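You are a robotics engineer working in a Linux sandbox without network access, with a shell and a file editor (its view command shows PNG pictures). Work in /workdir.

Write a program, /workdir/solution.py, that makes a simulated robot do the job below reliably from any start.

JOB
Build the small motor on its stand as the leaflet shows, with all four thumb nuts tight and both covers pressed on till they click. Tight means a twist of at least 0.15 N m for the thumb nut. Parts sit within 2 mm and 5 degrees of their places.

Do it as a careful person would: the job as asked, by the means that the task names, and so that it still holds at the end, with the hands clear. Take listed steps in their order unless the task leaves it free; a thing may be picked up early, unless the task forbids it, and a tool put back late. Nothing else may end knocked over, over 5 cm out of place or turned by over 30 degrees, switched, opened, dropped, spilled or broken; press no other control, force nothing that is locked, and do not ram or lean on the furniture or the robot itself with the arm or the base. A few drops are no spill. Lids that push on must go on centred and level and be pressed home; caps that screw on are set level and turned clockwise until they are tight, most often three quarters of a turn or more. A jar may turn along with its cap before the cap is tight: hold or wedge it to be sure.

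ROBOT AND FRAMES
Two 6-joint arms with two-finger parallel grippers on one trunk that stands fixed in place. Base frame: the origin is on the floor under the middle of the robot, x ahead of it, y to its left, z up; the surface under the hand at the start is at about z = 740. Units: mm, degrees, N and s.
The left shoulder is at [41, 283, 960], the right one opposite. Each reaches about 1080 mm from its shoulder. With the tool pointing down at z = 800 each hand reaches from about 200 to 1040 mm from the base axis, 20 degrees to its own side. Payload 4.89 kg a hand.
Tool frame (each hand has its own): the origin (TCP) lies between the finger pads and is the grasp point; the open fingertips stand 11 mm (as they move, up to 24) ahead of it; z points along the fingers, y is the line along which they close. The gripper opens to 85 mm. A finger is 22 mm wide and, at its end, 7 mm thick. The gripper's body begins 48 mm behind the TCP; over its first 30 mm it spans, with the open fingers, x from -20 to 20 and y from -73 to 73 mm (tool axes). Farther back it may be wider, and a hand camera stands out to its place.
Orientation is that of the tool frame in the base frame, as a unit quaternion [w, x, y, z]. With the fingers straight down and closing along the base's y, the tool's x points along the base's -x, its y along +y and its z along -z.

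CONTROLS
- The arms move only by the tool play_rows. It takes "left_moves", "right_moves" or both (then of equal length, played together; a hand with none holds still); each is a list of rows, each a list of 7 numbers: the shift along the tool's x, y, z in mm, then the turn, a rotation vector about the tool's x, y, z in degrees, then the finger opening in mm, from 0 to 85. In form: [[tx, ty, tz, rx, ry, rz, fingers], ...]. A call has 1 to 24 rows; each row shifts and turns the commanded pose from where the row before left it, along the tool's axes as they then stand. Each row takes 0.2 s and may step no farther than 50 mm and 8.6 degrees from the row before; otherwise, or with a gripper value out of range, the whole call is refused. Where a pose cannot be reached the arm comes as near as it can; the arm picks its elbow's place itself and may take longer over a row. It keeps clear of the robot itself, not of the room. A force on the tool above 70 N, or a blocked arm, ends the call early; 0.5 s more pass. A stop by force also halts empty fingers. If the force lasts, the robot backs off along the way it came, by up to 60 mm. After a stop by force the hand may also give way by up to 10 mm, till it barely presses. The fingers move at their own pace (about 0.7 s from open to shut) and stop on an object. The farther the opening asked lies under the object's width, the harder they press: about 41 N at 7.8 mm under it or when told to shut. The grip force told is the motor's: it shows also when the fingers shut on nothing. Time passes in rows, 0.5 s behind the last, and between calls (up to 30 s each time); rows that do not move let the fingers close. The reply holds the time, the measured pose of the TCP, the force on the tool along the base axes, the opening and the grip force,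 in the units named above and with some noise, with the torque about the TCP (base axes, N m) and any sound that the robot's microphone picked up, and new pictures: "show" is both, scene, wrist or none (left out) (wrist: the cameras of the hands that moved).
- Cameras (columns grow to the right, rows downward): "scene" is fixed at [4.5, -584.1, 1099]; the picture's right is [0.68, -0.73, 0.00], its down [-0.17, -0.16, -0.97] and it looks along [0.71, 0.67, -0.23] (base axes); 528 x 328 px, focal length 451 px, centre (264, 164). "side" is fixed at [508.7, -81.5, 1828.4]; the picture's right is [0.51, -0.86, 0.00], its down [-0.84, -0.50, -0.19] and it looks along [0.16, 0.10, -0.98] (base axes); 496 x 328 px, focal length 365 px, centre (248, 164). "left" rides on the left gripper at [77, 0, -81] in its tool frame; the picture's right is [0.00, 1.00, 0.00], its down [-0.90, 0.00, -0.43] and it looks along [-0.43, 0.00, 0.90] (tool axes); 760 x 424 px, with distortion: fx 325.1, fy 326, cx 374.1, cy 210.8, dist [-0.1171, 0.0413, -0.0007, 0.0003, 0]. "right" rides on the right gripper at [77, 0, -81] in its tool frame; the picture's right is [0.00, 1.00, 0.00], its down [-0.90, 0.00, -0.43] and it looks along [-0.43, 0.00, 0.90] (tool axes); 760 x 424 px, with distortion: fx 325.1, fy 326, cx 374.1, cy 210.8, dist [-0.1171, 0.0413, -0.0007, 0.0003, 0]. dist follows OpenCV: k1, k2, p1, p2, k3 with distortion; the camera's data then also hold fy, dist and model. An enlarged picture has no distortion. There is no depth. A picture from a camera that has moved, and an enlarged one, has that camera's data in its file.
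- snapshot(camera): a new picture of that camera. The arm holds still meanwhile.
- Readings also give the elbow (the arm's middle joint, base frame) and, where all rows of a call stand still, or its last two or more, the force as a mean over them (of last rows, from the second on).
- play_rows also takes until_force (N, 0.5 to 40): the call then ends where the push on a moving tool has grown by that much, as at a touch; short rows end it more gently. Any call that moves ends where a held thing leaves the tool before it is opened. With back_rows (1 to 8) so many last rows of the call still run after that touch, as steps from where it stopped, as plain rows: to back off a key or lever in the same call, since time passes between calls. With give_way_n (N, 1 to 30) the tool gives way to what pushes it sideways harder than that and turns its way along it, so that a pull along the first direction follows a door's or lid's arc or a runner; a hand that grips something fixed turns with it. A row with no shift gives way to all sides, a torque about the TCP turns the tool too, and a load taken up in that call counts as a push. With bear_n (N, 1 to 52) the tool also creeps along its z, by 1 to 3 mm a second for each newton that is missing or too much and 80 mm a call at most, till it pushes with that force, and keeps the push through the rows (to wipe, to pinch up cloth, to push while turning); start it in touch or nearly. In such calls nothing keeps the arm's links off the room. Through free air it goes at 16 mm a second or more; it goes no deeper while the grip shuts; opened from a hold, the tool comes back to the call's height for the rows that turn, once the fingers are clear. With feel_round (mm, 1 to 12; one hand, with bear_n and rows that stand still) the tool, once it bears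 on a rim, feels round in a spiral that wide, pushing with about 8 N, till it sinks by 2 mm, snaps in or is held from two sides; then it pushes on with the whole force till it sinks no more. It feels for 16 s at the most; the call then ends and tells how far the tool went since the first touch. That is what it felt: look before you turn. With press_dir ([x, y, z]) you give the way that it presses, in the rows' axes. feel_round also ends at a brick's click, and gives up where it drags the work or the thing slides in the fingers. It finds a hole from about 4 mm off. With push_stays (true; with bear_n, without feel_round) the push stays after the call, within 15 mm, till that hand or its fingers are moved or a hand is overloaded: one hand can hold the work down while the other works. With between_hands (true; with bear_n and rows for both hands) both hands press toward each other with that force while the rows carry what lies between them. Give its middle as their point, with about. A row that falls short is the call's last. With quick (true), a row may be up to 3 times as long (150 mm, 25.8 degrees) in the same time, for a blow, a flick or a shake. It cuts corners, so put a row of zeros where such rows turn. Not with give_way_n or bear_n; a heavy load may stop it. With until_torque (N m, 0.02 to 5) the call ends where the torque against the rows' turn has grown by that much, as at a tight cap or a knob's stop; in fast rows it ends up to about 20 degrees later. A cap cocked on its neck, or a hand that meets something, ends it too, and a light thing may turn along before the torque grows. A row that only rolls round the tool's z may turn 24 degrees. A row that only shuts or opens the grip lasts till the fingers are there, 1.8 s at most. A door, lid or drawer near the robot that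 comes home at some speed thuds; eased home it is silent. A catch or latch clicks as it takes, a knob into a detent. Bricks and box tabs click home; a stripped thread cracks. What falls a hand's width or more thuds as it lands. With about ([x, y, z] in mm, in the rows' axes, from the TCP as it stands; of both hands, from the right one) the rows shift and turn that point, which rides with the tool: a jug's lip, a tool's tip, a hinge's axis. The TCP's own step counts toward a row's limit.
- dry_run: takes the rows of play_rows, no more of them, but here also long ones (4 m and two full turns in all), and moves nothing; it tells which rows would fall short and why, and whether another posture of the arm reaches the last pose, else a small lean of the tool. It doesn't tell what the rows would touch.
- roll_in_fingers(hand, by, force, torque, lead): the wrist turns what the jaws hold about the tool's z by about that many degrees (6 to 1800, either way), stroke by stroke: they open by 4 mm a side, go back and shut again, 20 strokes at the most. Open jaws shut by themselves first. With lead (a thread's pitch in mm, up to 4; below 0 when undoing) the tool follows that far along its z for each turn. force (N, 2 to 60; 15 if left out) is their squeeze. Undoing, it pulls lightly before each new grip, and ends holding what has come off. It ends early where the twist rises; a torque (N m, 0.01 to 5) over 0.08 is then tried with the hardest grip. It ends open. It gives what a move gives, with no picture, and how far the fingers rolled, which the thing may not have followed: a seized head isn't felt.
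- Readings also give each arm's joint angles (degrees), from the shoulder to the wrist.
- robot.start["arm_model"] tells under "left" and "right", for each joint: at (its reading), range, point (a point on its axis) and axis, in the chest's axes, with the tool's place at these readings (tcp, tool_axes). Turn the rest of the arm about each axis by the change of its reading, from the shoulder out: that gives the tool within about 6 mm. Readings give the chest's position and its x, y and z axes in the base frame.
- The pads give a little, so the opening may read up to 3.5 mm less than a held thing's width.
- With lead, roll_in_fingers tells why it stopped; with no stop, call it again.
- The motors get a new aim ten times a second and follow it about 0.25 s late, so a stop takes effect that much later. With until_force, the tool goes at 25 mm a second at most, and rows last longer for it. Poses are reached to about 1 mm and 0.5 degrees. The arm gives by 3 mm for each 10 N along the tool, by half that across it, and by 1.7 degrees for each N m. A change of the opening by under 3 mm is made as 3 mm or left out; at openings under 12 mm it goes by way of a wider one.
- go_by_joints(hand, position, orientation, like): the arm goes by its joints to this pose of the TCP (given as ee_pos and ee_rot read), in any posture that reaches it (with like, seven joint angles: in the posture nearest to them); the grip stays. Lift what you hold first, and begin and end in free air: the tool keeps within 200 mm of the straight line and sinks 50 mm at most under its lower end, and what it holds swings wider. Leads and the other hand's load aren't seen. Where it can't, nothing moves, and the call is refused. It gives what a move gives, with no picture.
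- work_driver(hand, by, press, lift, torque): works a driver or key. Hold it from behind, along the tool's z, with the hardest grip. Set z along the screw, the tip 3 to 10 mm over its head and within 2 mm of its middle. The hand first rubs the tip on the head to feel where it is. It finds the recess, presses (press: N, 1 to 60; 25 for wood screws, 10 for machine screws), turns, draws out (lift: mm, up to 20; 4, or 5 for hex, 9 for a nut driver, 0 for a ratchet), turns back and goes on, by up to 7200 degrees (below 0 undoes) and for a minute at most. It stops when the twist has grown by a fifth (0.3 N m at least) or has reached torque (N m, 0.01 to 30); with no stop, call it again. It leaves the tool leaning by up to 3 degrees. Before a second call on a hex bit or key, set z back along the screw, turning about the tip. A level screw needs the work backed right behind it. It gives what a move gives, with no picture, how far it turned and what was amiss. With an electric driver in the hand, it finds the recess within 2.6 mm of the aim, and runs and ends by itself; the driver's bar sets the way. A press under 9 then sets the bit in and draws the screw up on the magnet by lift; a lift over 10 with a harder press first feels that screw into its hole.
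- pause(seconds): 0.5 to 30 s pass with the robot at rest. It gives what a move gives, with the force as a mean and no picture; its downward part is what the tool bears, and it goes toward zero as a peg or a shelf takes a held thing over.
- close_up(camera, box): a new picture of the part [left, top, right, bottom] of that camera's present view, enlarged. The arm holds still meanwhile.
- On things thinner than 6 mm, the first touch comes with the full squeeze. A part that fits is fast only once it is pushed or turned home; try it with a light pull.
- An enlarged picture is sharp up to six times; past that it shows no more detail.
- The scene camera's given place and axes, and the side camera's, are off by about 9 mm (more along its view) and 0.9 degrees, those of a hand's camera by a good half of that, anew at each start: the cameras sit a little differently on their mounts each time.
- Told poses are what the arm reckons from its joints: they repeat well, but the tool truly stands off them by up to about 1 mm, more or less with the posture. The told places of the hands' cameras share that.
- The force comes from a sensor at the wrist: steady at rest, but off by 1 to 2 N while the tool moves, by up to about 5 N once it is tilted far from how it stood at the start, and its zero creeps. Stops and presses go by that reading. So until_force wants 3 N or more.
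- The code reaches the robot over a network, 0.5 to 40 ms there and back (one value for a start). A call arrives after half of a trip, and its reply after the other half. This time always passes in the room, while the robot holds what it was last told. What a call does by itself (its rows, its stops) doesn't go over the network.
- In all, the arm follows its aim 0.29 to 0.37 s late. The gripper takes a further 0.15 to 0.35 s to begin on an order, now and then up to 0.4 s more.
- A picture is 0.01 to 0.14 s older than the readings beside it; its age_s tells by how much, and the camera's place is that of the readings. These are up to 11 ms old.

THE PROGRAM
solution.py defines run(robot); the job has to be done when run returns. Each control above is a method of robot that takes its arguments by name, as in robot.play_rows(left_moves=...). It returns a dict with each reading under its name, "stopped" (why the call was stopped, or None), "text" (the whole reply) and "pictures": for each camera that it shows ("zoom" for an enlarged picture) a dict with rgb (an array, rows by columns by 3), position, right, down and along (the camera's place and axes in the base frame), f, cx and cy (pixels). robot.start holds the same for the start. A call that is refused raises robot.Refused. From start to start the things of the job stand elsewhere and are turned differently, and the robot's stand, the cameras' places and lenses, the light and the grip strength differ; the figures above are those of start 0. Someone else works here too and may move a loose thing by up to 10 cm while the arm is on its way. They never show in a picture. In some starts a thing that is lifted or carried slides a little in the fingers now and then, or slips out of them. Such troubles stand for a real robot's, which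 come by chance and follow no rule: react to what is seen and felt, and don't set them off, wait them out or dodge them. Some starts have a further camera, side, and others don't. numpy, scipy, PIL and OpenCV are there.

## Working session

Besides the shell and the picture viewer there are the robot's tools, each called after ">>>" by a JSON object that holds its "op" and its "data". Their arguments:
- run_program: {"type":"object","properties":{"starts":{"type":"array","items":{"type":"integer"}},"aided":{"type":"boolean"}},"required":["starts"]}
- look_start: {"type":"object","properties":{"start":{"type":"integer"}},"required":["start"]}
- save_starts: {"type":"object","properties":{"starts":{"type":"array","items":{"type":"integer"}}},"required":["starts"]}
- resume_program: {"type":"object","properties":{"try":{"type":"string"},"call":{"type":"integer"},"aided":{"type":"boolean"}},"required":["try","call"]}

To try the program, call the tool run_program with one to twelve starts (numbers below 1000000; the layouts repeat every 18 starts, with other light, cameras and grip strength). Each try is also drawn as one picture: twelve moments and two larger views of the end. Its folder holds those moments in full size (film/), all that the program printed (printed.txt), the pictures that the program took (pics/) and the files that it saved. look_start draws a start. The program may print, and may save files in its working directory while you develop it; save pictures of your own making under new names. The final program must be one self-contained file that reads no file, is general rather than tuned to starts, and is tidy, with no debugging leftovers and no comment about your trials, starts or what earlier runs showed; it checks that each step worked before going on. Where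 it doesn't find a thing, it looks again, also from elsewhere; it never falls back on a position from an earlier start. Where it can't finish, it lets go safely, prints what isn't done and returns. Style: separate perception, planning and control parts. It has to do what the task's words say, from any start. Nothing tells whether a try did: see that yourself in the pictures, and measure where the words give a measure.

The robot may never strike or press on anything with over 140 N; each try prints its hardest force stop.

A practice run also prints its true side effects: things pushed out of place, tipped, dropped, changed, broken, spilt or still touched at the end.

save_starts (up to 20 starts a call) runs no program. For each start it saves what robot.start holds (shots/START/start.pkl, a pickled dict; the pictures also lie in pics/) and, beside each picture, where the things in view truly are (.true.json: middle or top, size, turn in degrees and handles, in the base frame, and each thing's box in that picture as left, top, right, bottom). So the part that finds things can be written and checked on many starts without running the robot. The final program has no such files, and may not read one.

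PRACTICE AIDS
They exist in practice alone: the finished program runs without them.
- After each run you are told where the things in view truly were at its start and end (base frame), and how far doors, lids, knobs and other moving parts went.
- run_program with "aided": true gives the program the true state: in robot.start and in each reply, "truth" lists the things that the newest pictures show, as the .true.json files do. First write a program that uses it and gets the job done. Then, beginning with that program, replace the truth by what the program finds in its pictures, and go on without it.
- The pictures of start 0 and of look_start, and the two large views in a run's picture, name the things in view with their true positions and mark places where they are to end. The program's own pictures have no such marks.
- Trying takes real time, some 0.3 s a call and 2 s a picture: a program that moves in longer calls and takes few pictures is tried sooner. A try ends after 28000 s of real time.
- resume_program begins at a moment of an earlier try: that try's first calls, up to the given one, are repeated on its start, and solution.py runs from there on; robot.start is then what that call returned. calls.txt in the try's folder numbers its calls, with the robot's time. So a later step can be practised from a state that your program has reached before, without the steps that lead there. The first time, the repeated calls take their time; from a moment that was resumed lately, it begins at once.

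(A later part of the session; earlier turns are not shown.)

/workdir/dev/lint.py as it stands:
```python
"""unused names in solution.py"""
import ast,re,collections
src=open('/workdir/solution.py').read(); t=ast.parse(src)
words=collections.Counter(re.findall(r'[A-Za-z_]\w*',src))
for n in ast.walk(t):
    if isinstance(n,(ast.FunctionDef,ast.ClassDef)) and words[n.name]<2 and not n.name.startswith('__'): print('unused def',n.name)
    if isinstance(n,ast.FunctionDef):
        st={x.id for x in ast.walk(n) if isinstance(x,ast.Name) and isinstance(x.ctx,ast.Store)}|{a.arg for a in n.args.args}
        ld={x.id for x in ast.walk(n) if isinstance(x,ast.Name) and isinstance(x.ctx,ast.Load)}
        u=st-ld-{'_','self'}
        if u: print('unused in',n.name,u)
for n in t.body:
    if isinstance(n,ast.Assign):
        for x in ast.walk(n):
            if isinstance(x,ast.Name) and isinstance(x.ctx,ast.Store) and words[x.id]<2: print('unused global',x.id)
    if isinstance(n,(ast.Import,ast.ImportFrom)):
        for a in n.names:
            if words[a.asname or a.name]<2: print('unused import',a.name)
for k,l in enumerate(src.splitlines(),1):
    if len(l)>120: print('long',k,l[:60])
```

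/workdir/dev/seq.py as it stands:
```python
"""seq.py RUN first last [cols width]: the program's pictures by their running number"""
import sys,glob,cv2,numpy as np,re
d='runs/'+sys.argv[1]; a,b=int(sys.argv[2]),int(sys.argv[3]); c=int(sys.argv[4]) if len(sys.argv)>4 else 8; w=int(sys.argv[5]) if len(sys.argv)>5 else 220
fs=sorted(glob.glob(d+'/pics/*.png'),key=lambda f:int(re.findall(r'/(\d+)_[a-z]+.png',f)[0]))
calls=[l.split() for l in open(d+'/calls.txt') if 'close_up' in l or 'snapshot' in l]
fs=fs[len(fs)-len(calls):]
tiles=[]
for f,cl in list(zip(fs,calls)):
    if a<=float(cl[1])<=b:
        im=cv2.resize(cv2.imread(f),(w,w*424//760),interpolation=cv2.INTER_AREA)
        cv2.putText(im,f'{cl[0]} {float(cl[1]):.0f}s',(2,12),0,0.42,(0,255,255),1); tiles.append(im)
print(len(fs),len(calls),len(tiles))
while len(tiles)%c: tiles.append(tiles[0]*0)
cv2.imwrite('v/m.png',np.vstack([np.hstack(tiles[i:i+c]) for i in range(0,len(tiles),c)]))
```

View /workdir/v/e.png

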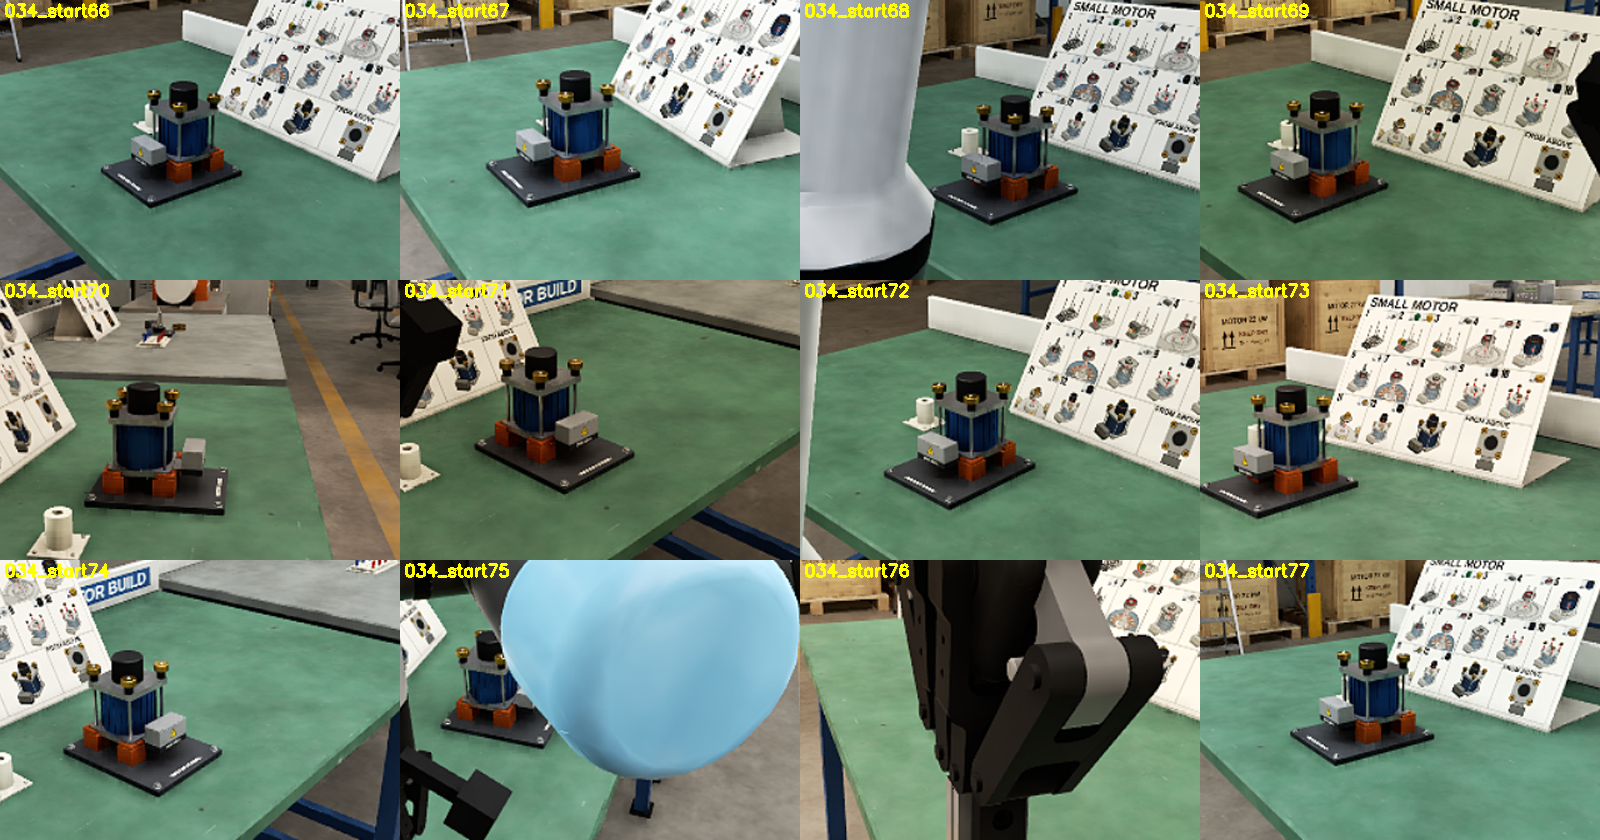

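View /workdir/v/m.png

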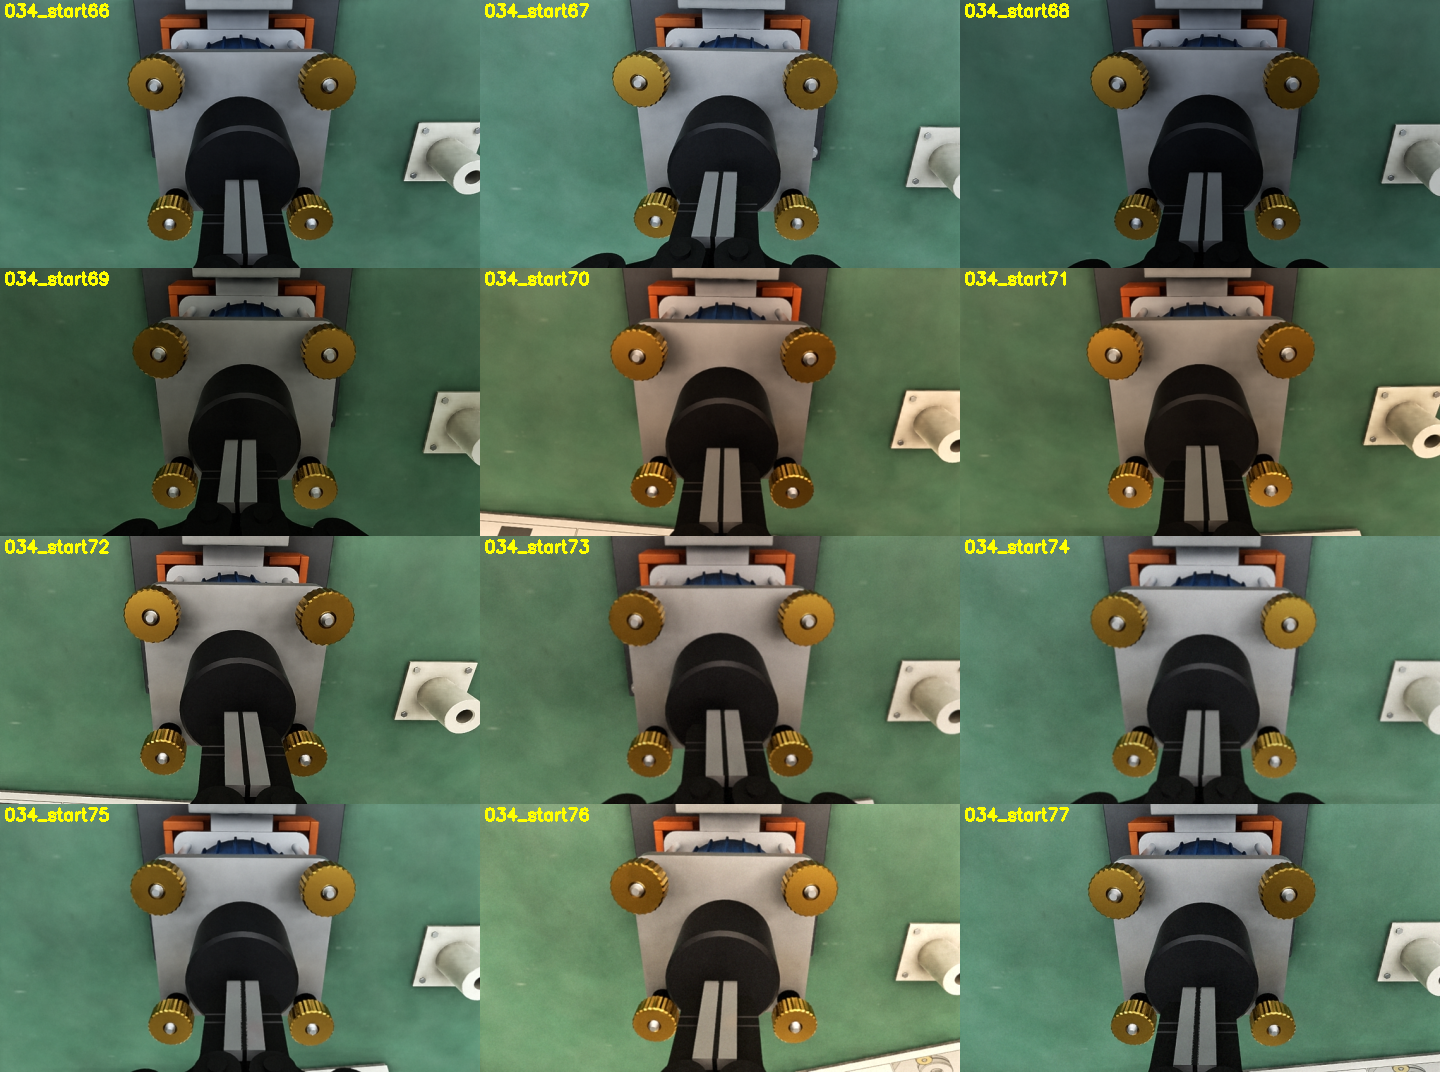

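```bash
cd /workdir; cat > dev/seeks.py <<'EOF'
"""seeks.py RUN: the times of wide pictures after the first survey (final builds have no logs)"""
import sys,glob,json,re
for d in sorted(glob.glob(f'runs/{sys.argv[1]}_*')):
    fs=sorted(glob.glob(d+'/pics/*.json'),key=lambda f:int(re.findall(r'/(\d+)_[a-z]+.json',f)[0]))
    calls=[l.split() for l in open(d+'/calls.txt') if 'close_up' in l or 'snapshot' in l]
    fs=fs[len(fs)-len(calls):]
    J=[json.load(open(f)) for f in fs]
    key=lambda j:(round(j['f'],1),round(j['cx']),round(j['cy']))
    z=[j for j,c in zip(J,calls) if c[3]=='close_up']
    wide={key(j) for j in z if abs(j['f']-z[0]['f'])<12 and abs(j['cy']-z[0]['cy'])<25 and abs(j['cx']-z[0]['cx'])<25}
    print(d,[ (c[0],round(float(c[1]))) for j,c in zip(J,calls) if key(j) in wide])
EOF
python dev/seeks.py 034; cat runs/034_start71/printed.txt; cat runs/034_start71/pics/004_zoom.json
```

```text
runs/034_start66 [('3', 6), ('5', 8), ('16', 25), ('18', 27), ('28', 41), ('31', 44), ('227', 291)]
runs/034_start67 [('3', 7), ('5', 9), ('16', 26), ('18', 28), ('28', 42), ('31', 45), ('142', 233), ('269', 418), ('316', 538)]
runs/034_start68 [('3', 6), ('5', 8), ('16', 26), ('18', 28), ('28', 41), ('31', 44)]
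runs/034_start69 [('3', 6), ('5', 8), ('11', 15), ('16', 28), ('18', 29), ('28', 43), ('31', 46), ('799', 1471)]
runs/034_start70 [('3', 7), ('5', 9), ('16', 28), ('18', 30), ('28', 44), ('31', 48), ('791', 1429)]
runs/034_start71 [('3', 6), ('5', 8), ('16', 26), ('18', 28), ('28', 43), ('31', 46), ('176', 260), ('231', 343), ('553', 946)]
runs/034_start72 [('3', 8), ('5', 10), ('16', 28), ('18', 31), ('28', 46), ('31', 50), ('91', 153)]
runs/034_start73 [('3', 8), ('5', 10), ('16', 28), ('18', 30), ('28', 44), ('31', 48)]
runs/034_start74 [('3', 6), ('5', 8), ('16', 26), ('18', 28), ('28', 43), ('31', 46), ('39', 78)]
runs/034_start75 [('3', 6), ('5', 8), ('16', 26), ('18', 28), ('28', 42), ('31', 46), ('42', 83), ('86', 186)]
runs/034_start76 [('3', 7), ('5', 9), ('16', 27), ('18', 29), ('28', 41), ('31', 44), ('240', 353)]
runs/034_start77 [('3', 7), ('5', 9), ('16', 26), ('18', 28), ('28', 41), ('31', 44), ('108', 203), ('124', 259), ('140', 315)]
The motor is built.
{"position": [634.6, -63.6, 1140.5], "right": [0.0017, 1.0, -0.0005], "down": [0.9038, -0.0014, 0.4281], "along": [0.4281, -0.0012, -0.9038], "f": 474.4, "cx": 370.6, "cy": 332.6, "age_s": 0.027}
```

View /workdir/runs/034_start76/film.png

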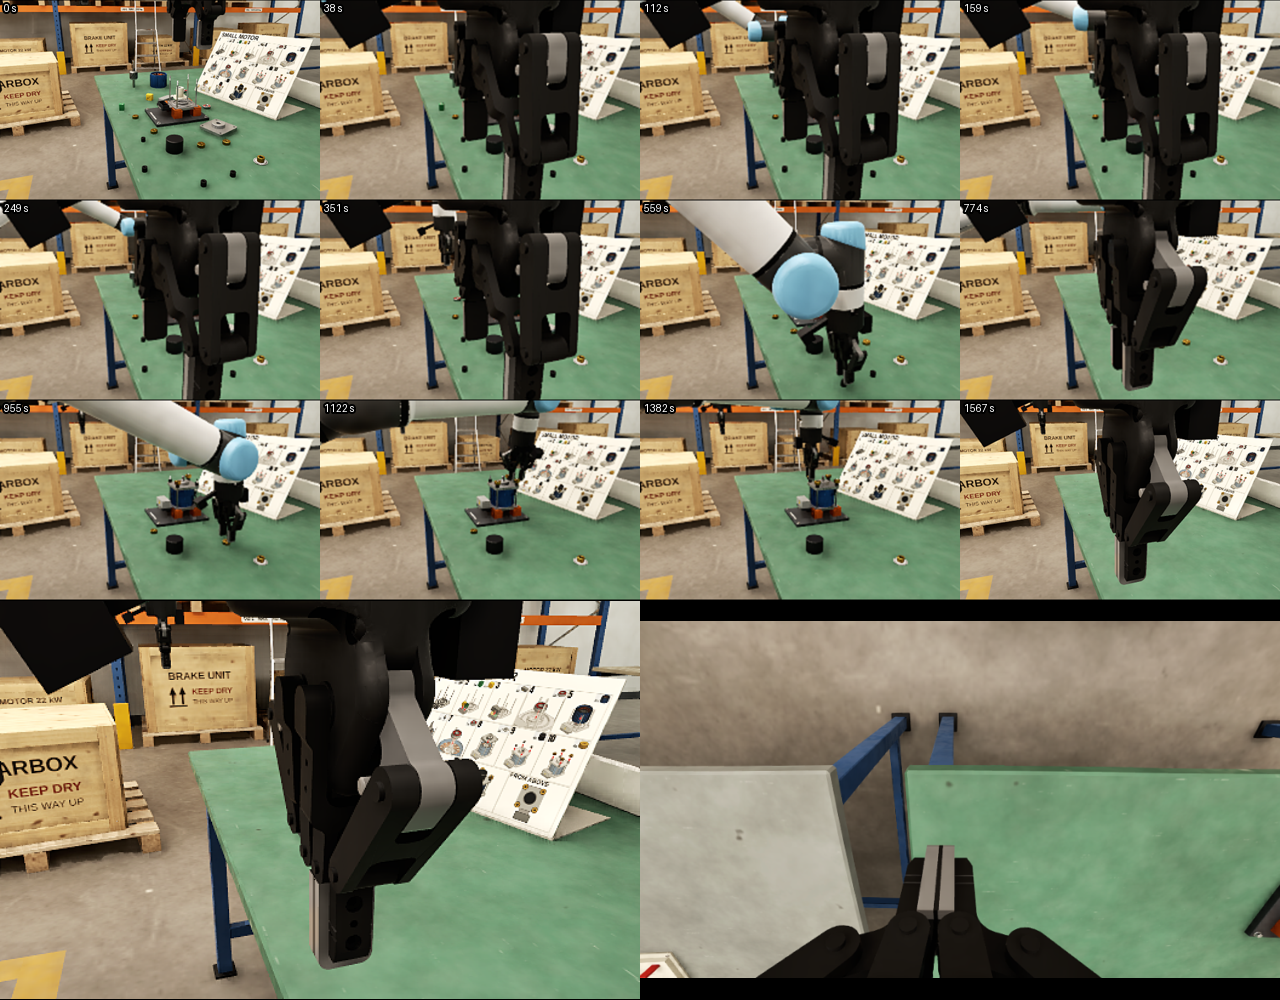

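```bash
cd /workdir; cat > dev/events.py <<'EOF'
import sys,glob,cv2,re,numpy as np
rows=[]
for a in sys.argv[2:]:
    s,n=a.split(':'); d=f'runs/{sys.argv[1]}_start{s}'
    fs=sorted(glob.glob(d+'/pics/*.png'),key=lambda f:int(re.findall(r'/(\d+)_[a-z]+.png',f)[0]))
    calls=[l.split() for l in open(d+'/calls.txt') if 'close_up' in l or 'snapshot' in l]
    fs=fs[len(fs)-len(calls):]; k=[c[0] for c in calls].index(n); t=[]
    for j in range(k-4,k+2):
        im=cv2.resize(cv2.imread(fs[j]),(260,145),interpolation=cv2.INTER_AREA)
        cv2.putText(im,f'{s}: {calls[j][0]} {float(calls[j][1]):.0f}s',(2,12),0,0.45,(0,255,255),1); t.append(im)
    rows.append(np.hstack(t))
cv2.imwrite('v/m.png',np.vstack(rows))
EOF
python dev/events.py 034 66:227 67:142 67:269 67:316 69:799 70:791 71:176 71:231 71:553; cp v/m.png v/e.png; python dev/events.py 034 72:91 74:39 75:42 75:86 76:240 77:108 77:124 77:140
```

```text
(no output)
```

View /workdir/v/e.png

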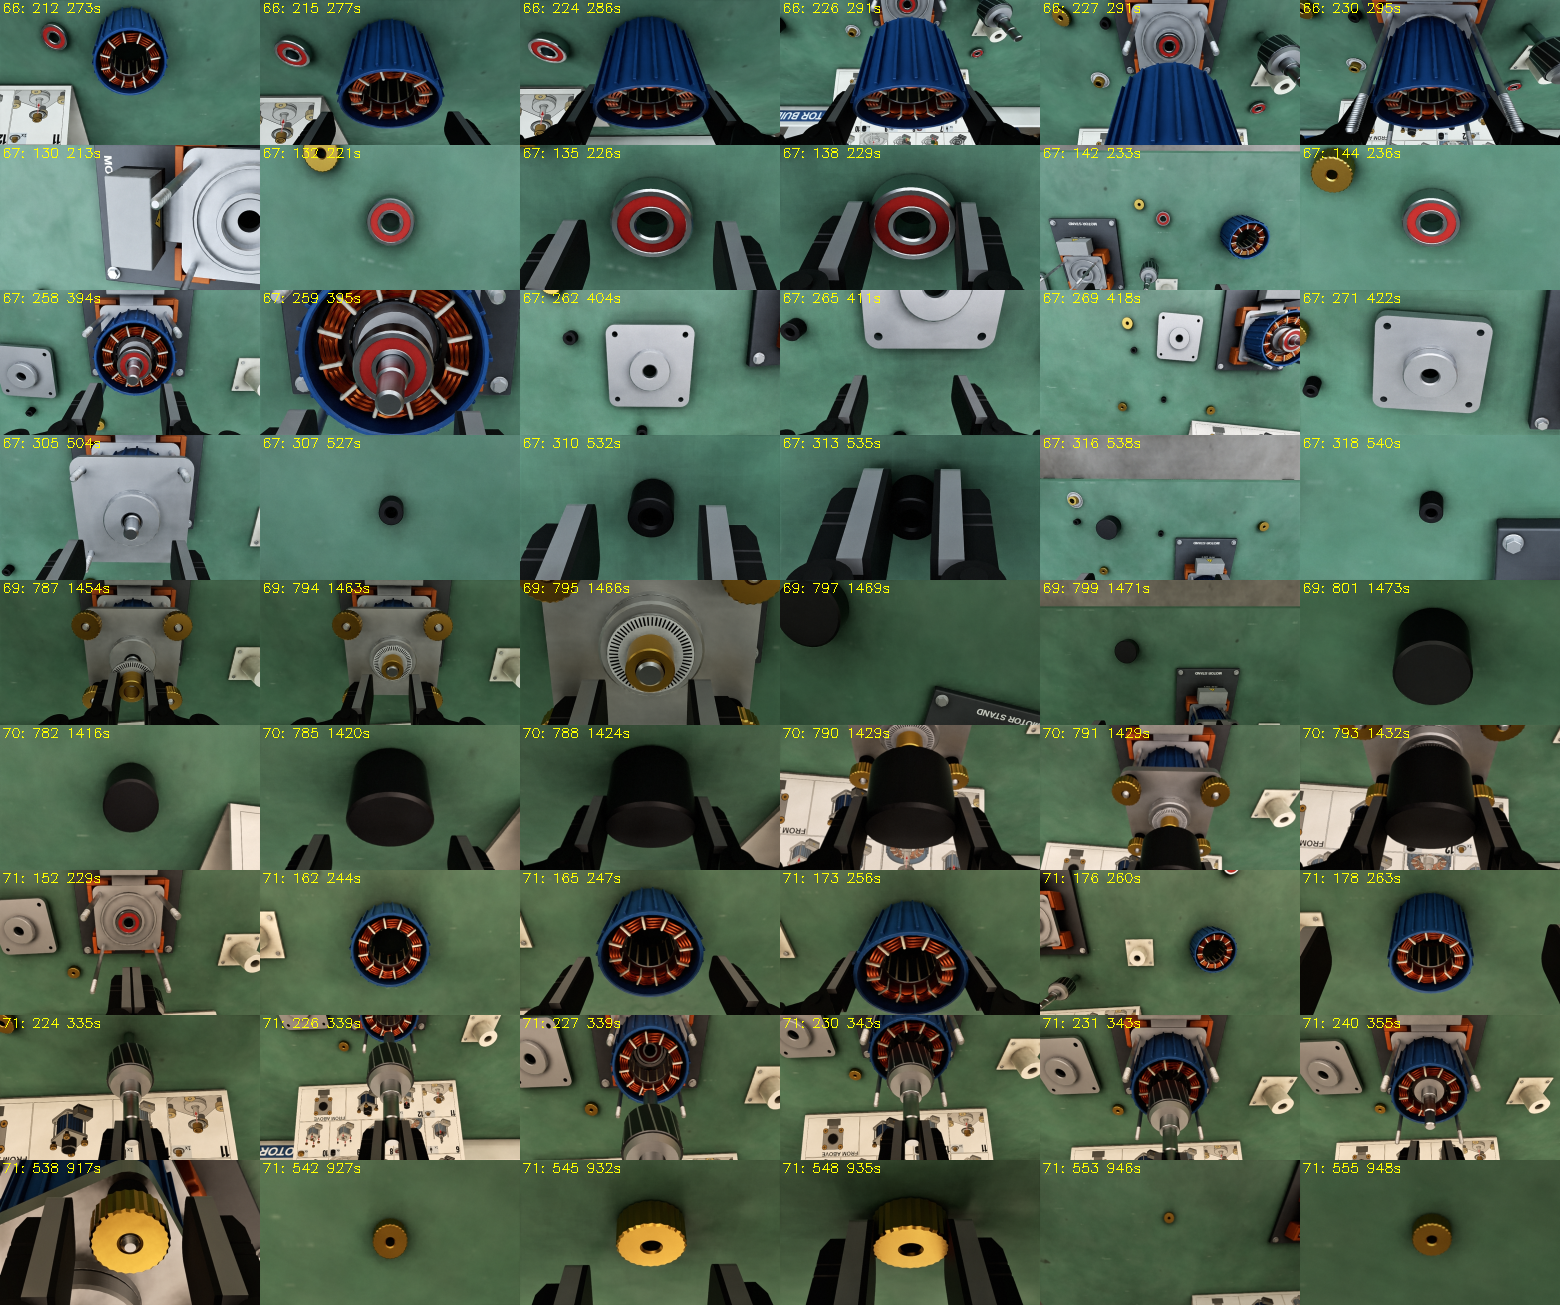

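View /workdir/v/m.png

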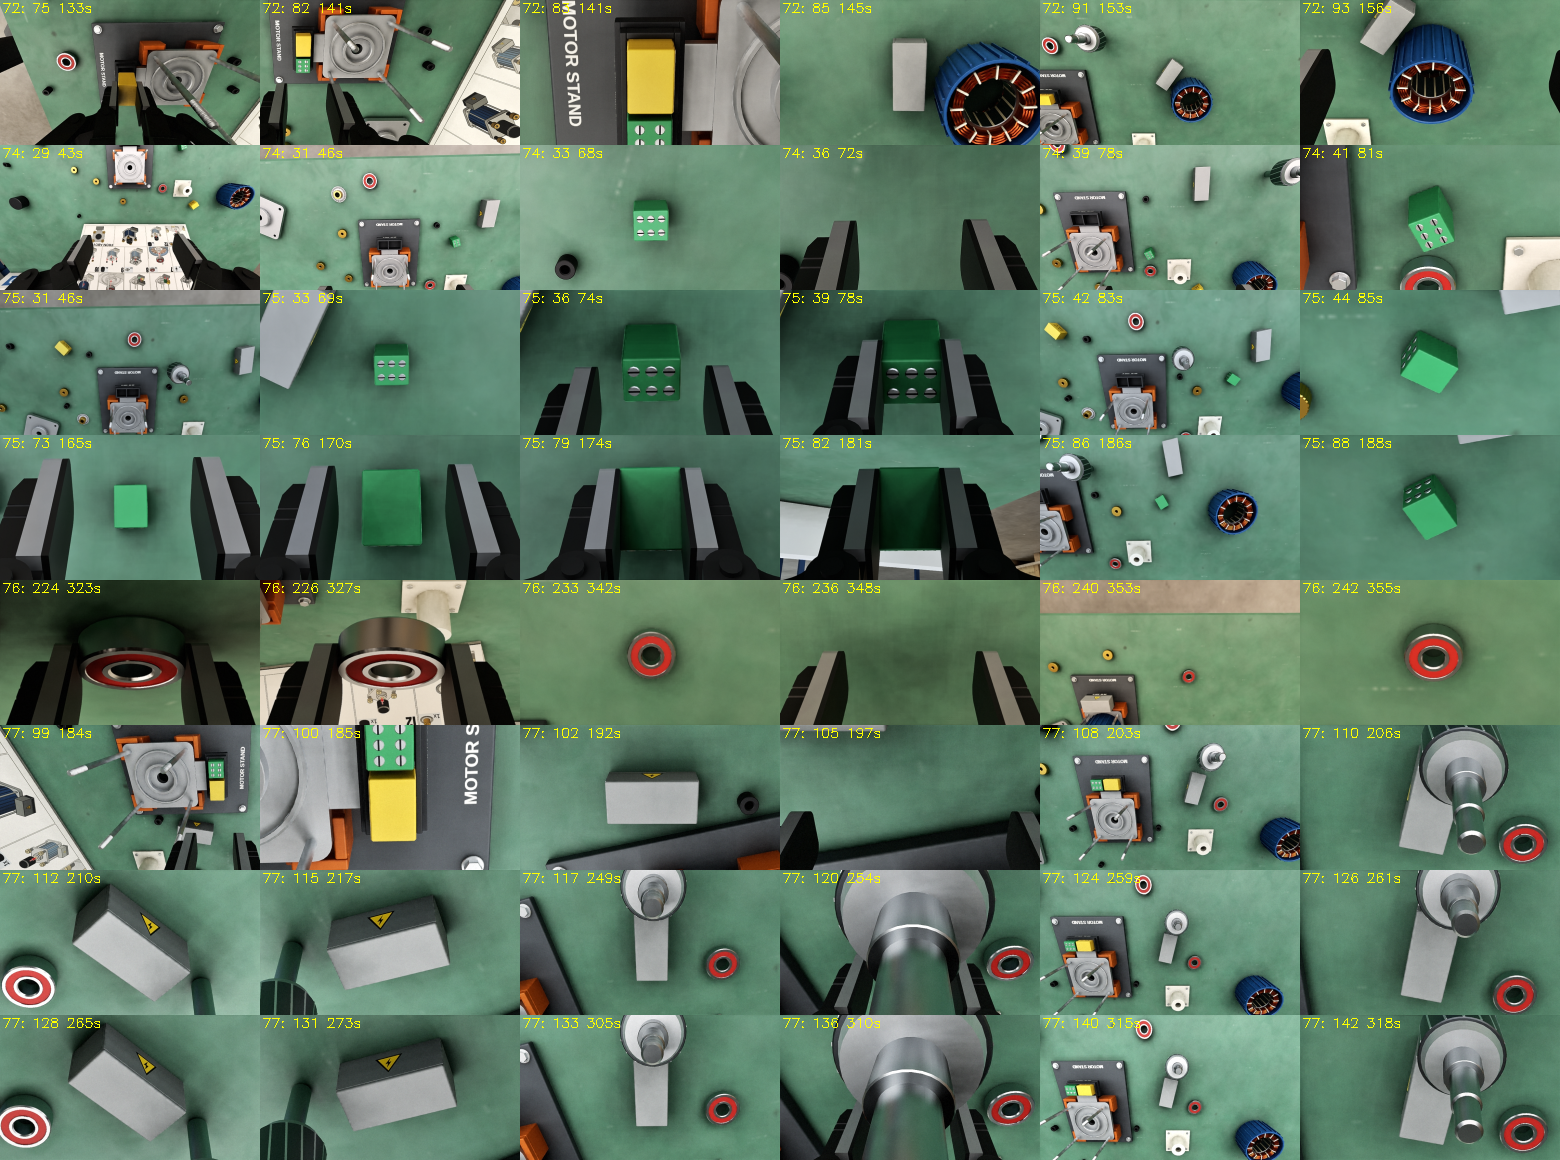

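```bash
cd /workdir; python dev/seq.py 034_start77 185 460 7 225; cp v/m.png v/e.png; python dev/seq.py 034_start72 40 300 7 225; sed -n 84,92p runs/034_start72/calls.txt
```

```text
231 231 41
212 212 42
84 145.1 s play_rows
85 145.2 s close_up
86 146.9 s play_rows
87 148.7 s play_rows
88 150.0 s play_rows
89 151.5 s play_rows
90 153.4 s play_rows
91 153.4 s close_up
92 156.1 s play_rows
```

View /workdir/v/e.png

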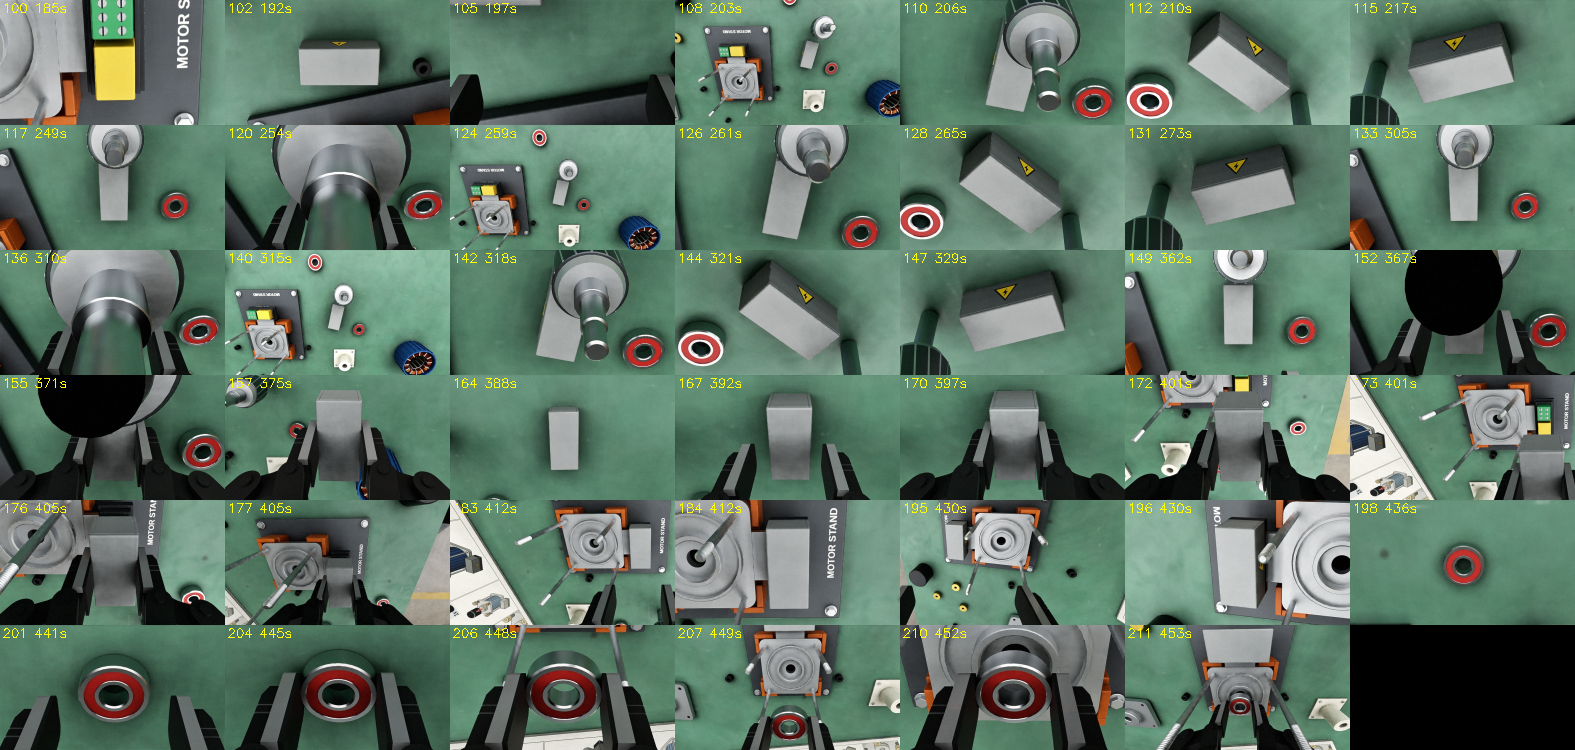

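View /workdir/v/m.png

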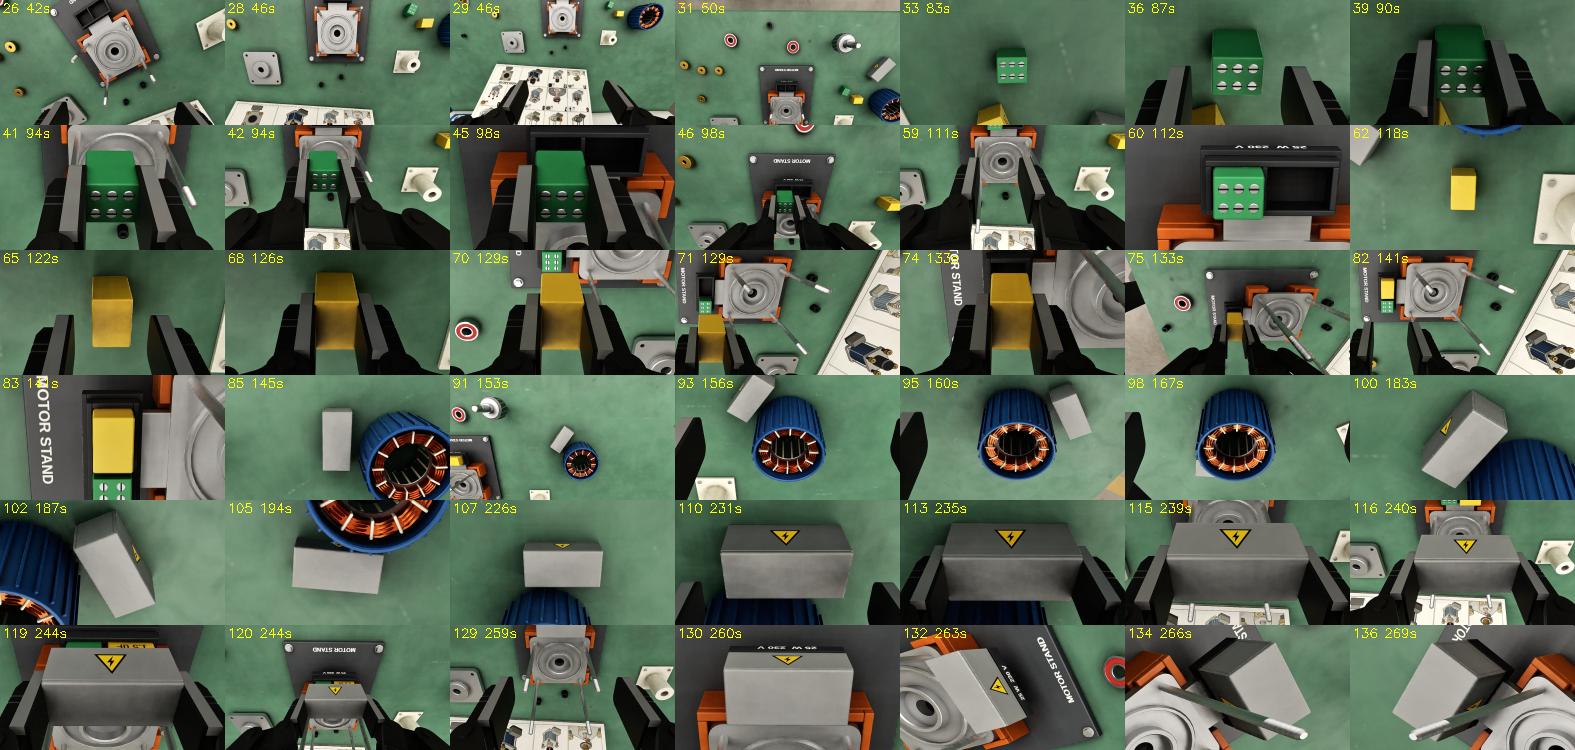

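```bash
cd /workdir; python dev/seq.py 034_start71 140 275 7 225; awk '$2>175 && $2<245' runs/034_start71/calls.txt | tr '\n' ';'; echo; tail -32 runs/034_start71/calls.txt | tr '\n' ';'; echo; awk '$2>925 && $2<950' runs/034_start71/calls.txt | tr '\n' ';'
```

```text
215 215 28
111 177.2 s play_rows;112 178.5 s play_rows;113 180.0 s play_rows;114 182.8 s play_rows;115 183.7 s play_rows;116 184.8 s play_rows;117 185.8 s play_rows;118 187.2 s play_rows;119 188.5 s play_rows;120 190.0 s play_rows;121 190.1 s close_up;122 190.5 s close_up;123 195.4 s play_rows;124 195.4 s close_up;125 197.2 s play_rows;126 200.7 s play_rows;127 200.7 s close_up;128 202.2 s play_rows;129 204.3 s play_rows;130 204.3 s close_up;131 209.1 s play_rows;132 209.1 s close_up;133 209.3 s close_up;134 211.1 s play_rows;135 213.2 s play_rows;136 213.3 s close_up;137 213.4 s close_up;138 214.9 s play_rows;139 215.9 s play_rows;140 216.8 s play_rows;141 217.7 s play_rows;142 218.6 s play_rows;143 219.6 s play_rows;144 220.5 s play_rows;145 222.0 s play_rows;146 222.9 s play_rows;147 224.2 s play_rows;148 225.8 s play_rows;149 225.8 s close_up;150 226.4 s close_up;151 228.9 s play_rows;152 229.0 s close_up;153 230.8 s play_rows;154 232.5 s play_rows;155 235.0 s play_rows;156 235.9 s play_rows;157 236.9 s play_rows;158 237.8 s play_rows;159 239.1 s play_rows;160 240.6 s play_rows;161 243.6 s play_rows;162 243.7 s close_up;
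792 1328.2 s play_rows;793 1328.2 s close_up;794 1328.3 s close_up;795 1331.7 s play_rows;796 1331.7 s close_up;797 1331.9 s close_up;798 1334.5 s play_rows;799 1335.4 s play_rows;800 1336.3 s play_rows;801 1337.2 s play_rows;802 1338.2 s play_rows;803 1339.1 s play_rows;804 1340.0 s play_rows;805 1341.5 s play_rows;806 1342.5 s play_rows;807 1344.2 s play_rows;808 1345.5 s play_rows;809 1346.6 s play_rows;810 1346.7 s close_up;811 1348.5 s close_up;812 1351.1 s play_rows;813 1351.2 s close_up;814 1354.6 s play_rows;815 1356.8 s play_rows;816 1357.7 s play_rows;817 1358.6 s play_rows;818 1359.5 s play_rows;819 1360.8 s play_rows;820 1361.8 s play_rows;821 1361.8 s close_up;822 1363.1 s close_up;823 1366.6 s play_rows;
540 925.5 s play_rows;541 926.8 s play_rows;542 926.8 s close_up;543 928.4 s play_rows;544 931.9 s play_rows;545 932.0 s close_up;546 933.6 s play_rows;547 935.1 s play_rows;548 935.1 s close_up;549 936.6 s play_rows;550 937.7 s play_rows;551 942.5 s play_rows;552 946.2 s play_rows;553 946.3 s close_up;554 948.5 s play_rows;555 948.5 s close_up;
```

View /workdir/v/m.png

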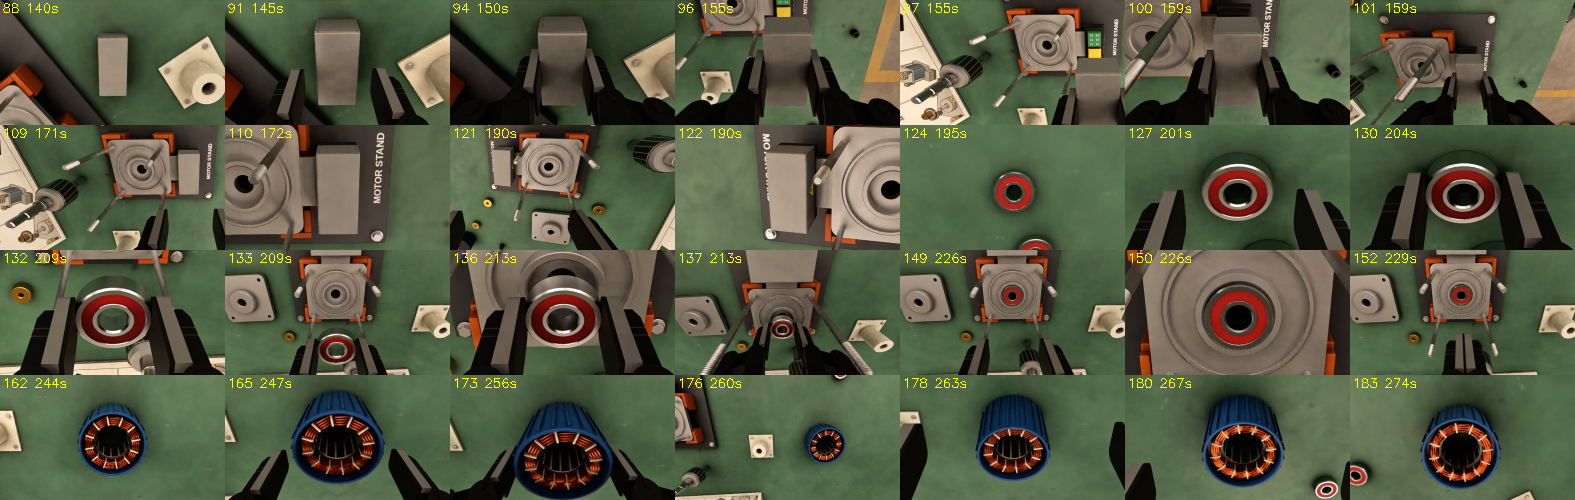

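```bash
cd /workdir; rm -rf runs/034_*/pics; cmp solution.py runs/034_start66/solution.py && cmp solution.py dev/old/final_034.py && echo same; python dev/lint.py; wc -l solution.py; head -32 solution.py; grep -nE "open\(|pickle|truth|imwrite|print\(|np\.load|trial|TODO" solution.py; du -sh .
```

```text
same
unused in sides {'eye'}
2507 solution.py
"""Builds the small motor on its stand, step by step as its leaflet shows.

Perception fits edge models of the parts to pictures of the hand cameras, planning picks the arm
and the grip for each part, and control moves the arms and feels each part home.
Units: mm, degrees, N, in the robot's base frame unless said otherwise.
"""
import contextlib
import copy
import functools
import itertools
from dataclasses import dataclass, replace

import cv2
import numpy as np
from scipy import ndimage
from scipy.spatial.transform import Rotation

# =================================================================================================
# Geometry
# =================================================================================================

UP = np.array([0.0, 0.0, 1.0])
TABLE_Z = 740.0


def vec(*values):
    return np.array(values, float)


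def turn(x=0.0, y=0.0, z=0.0):
    """The rotation matrix of a rotation vector given in degrees."""
    return cv2.Rodrigues(np.radians(vec(x, y, z)))[0]
2504:        print("The motor is built.")
2506:        print(f"Stopped: {trouble}. Not done: {', '.join(dict.fromkeys(step[0] for step in builder.to_do))}.")
694M	.
```

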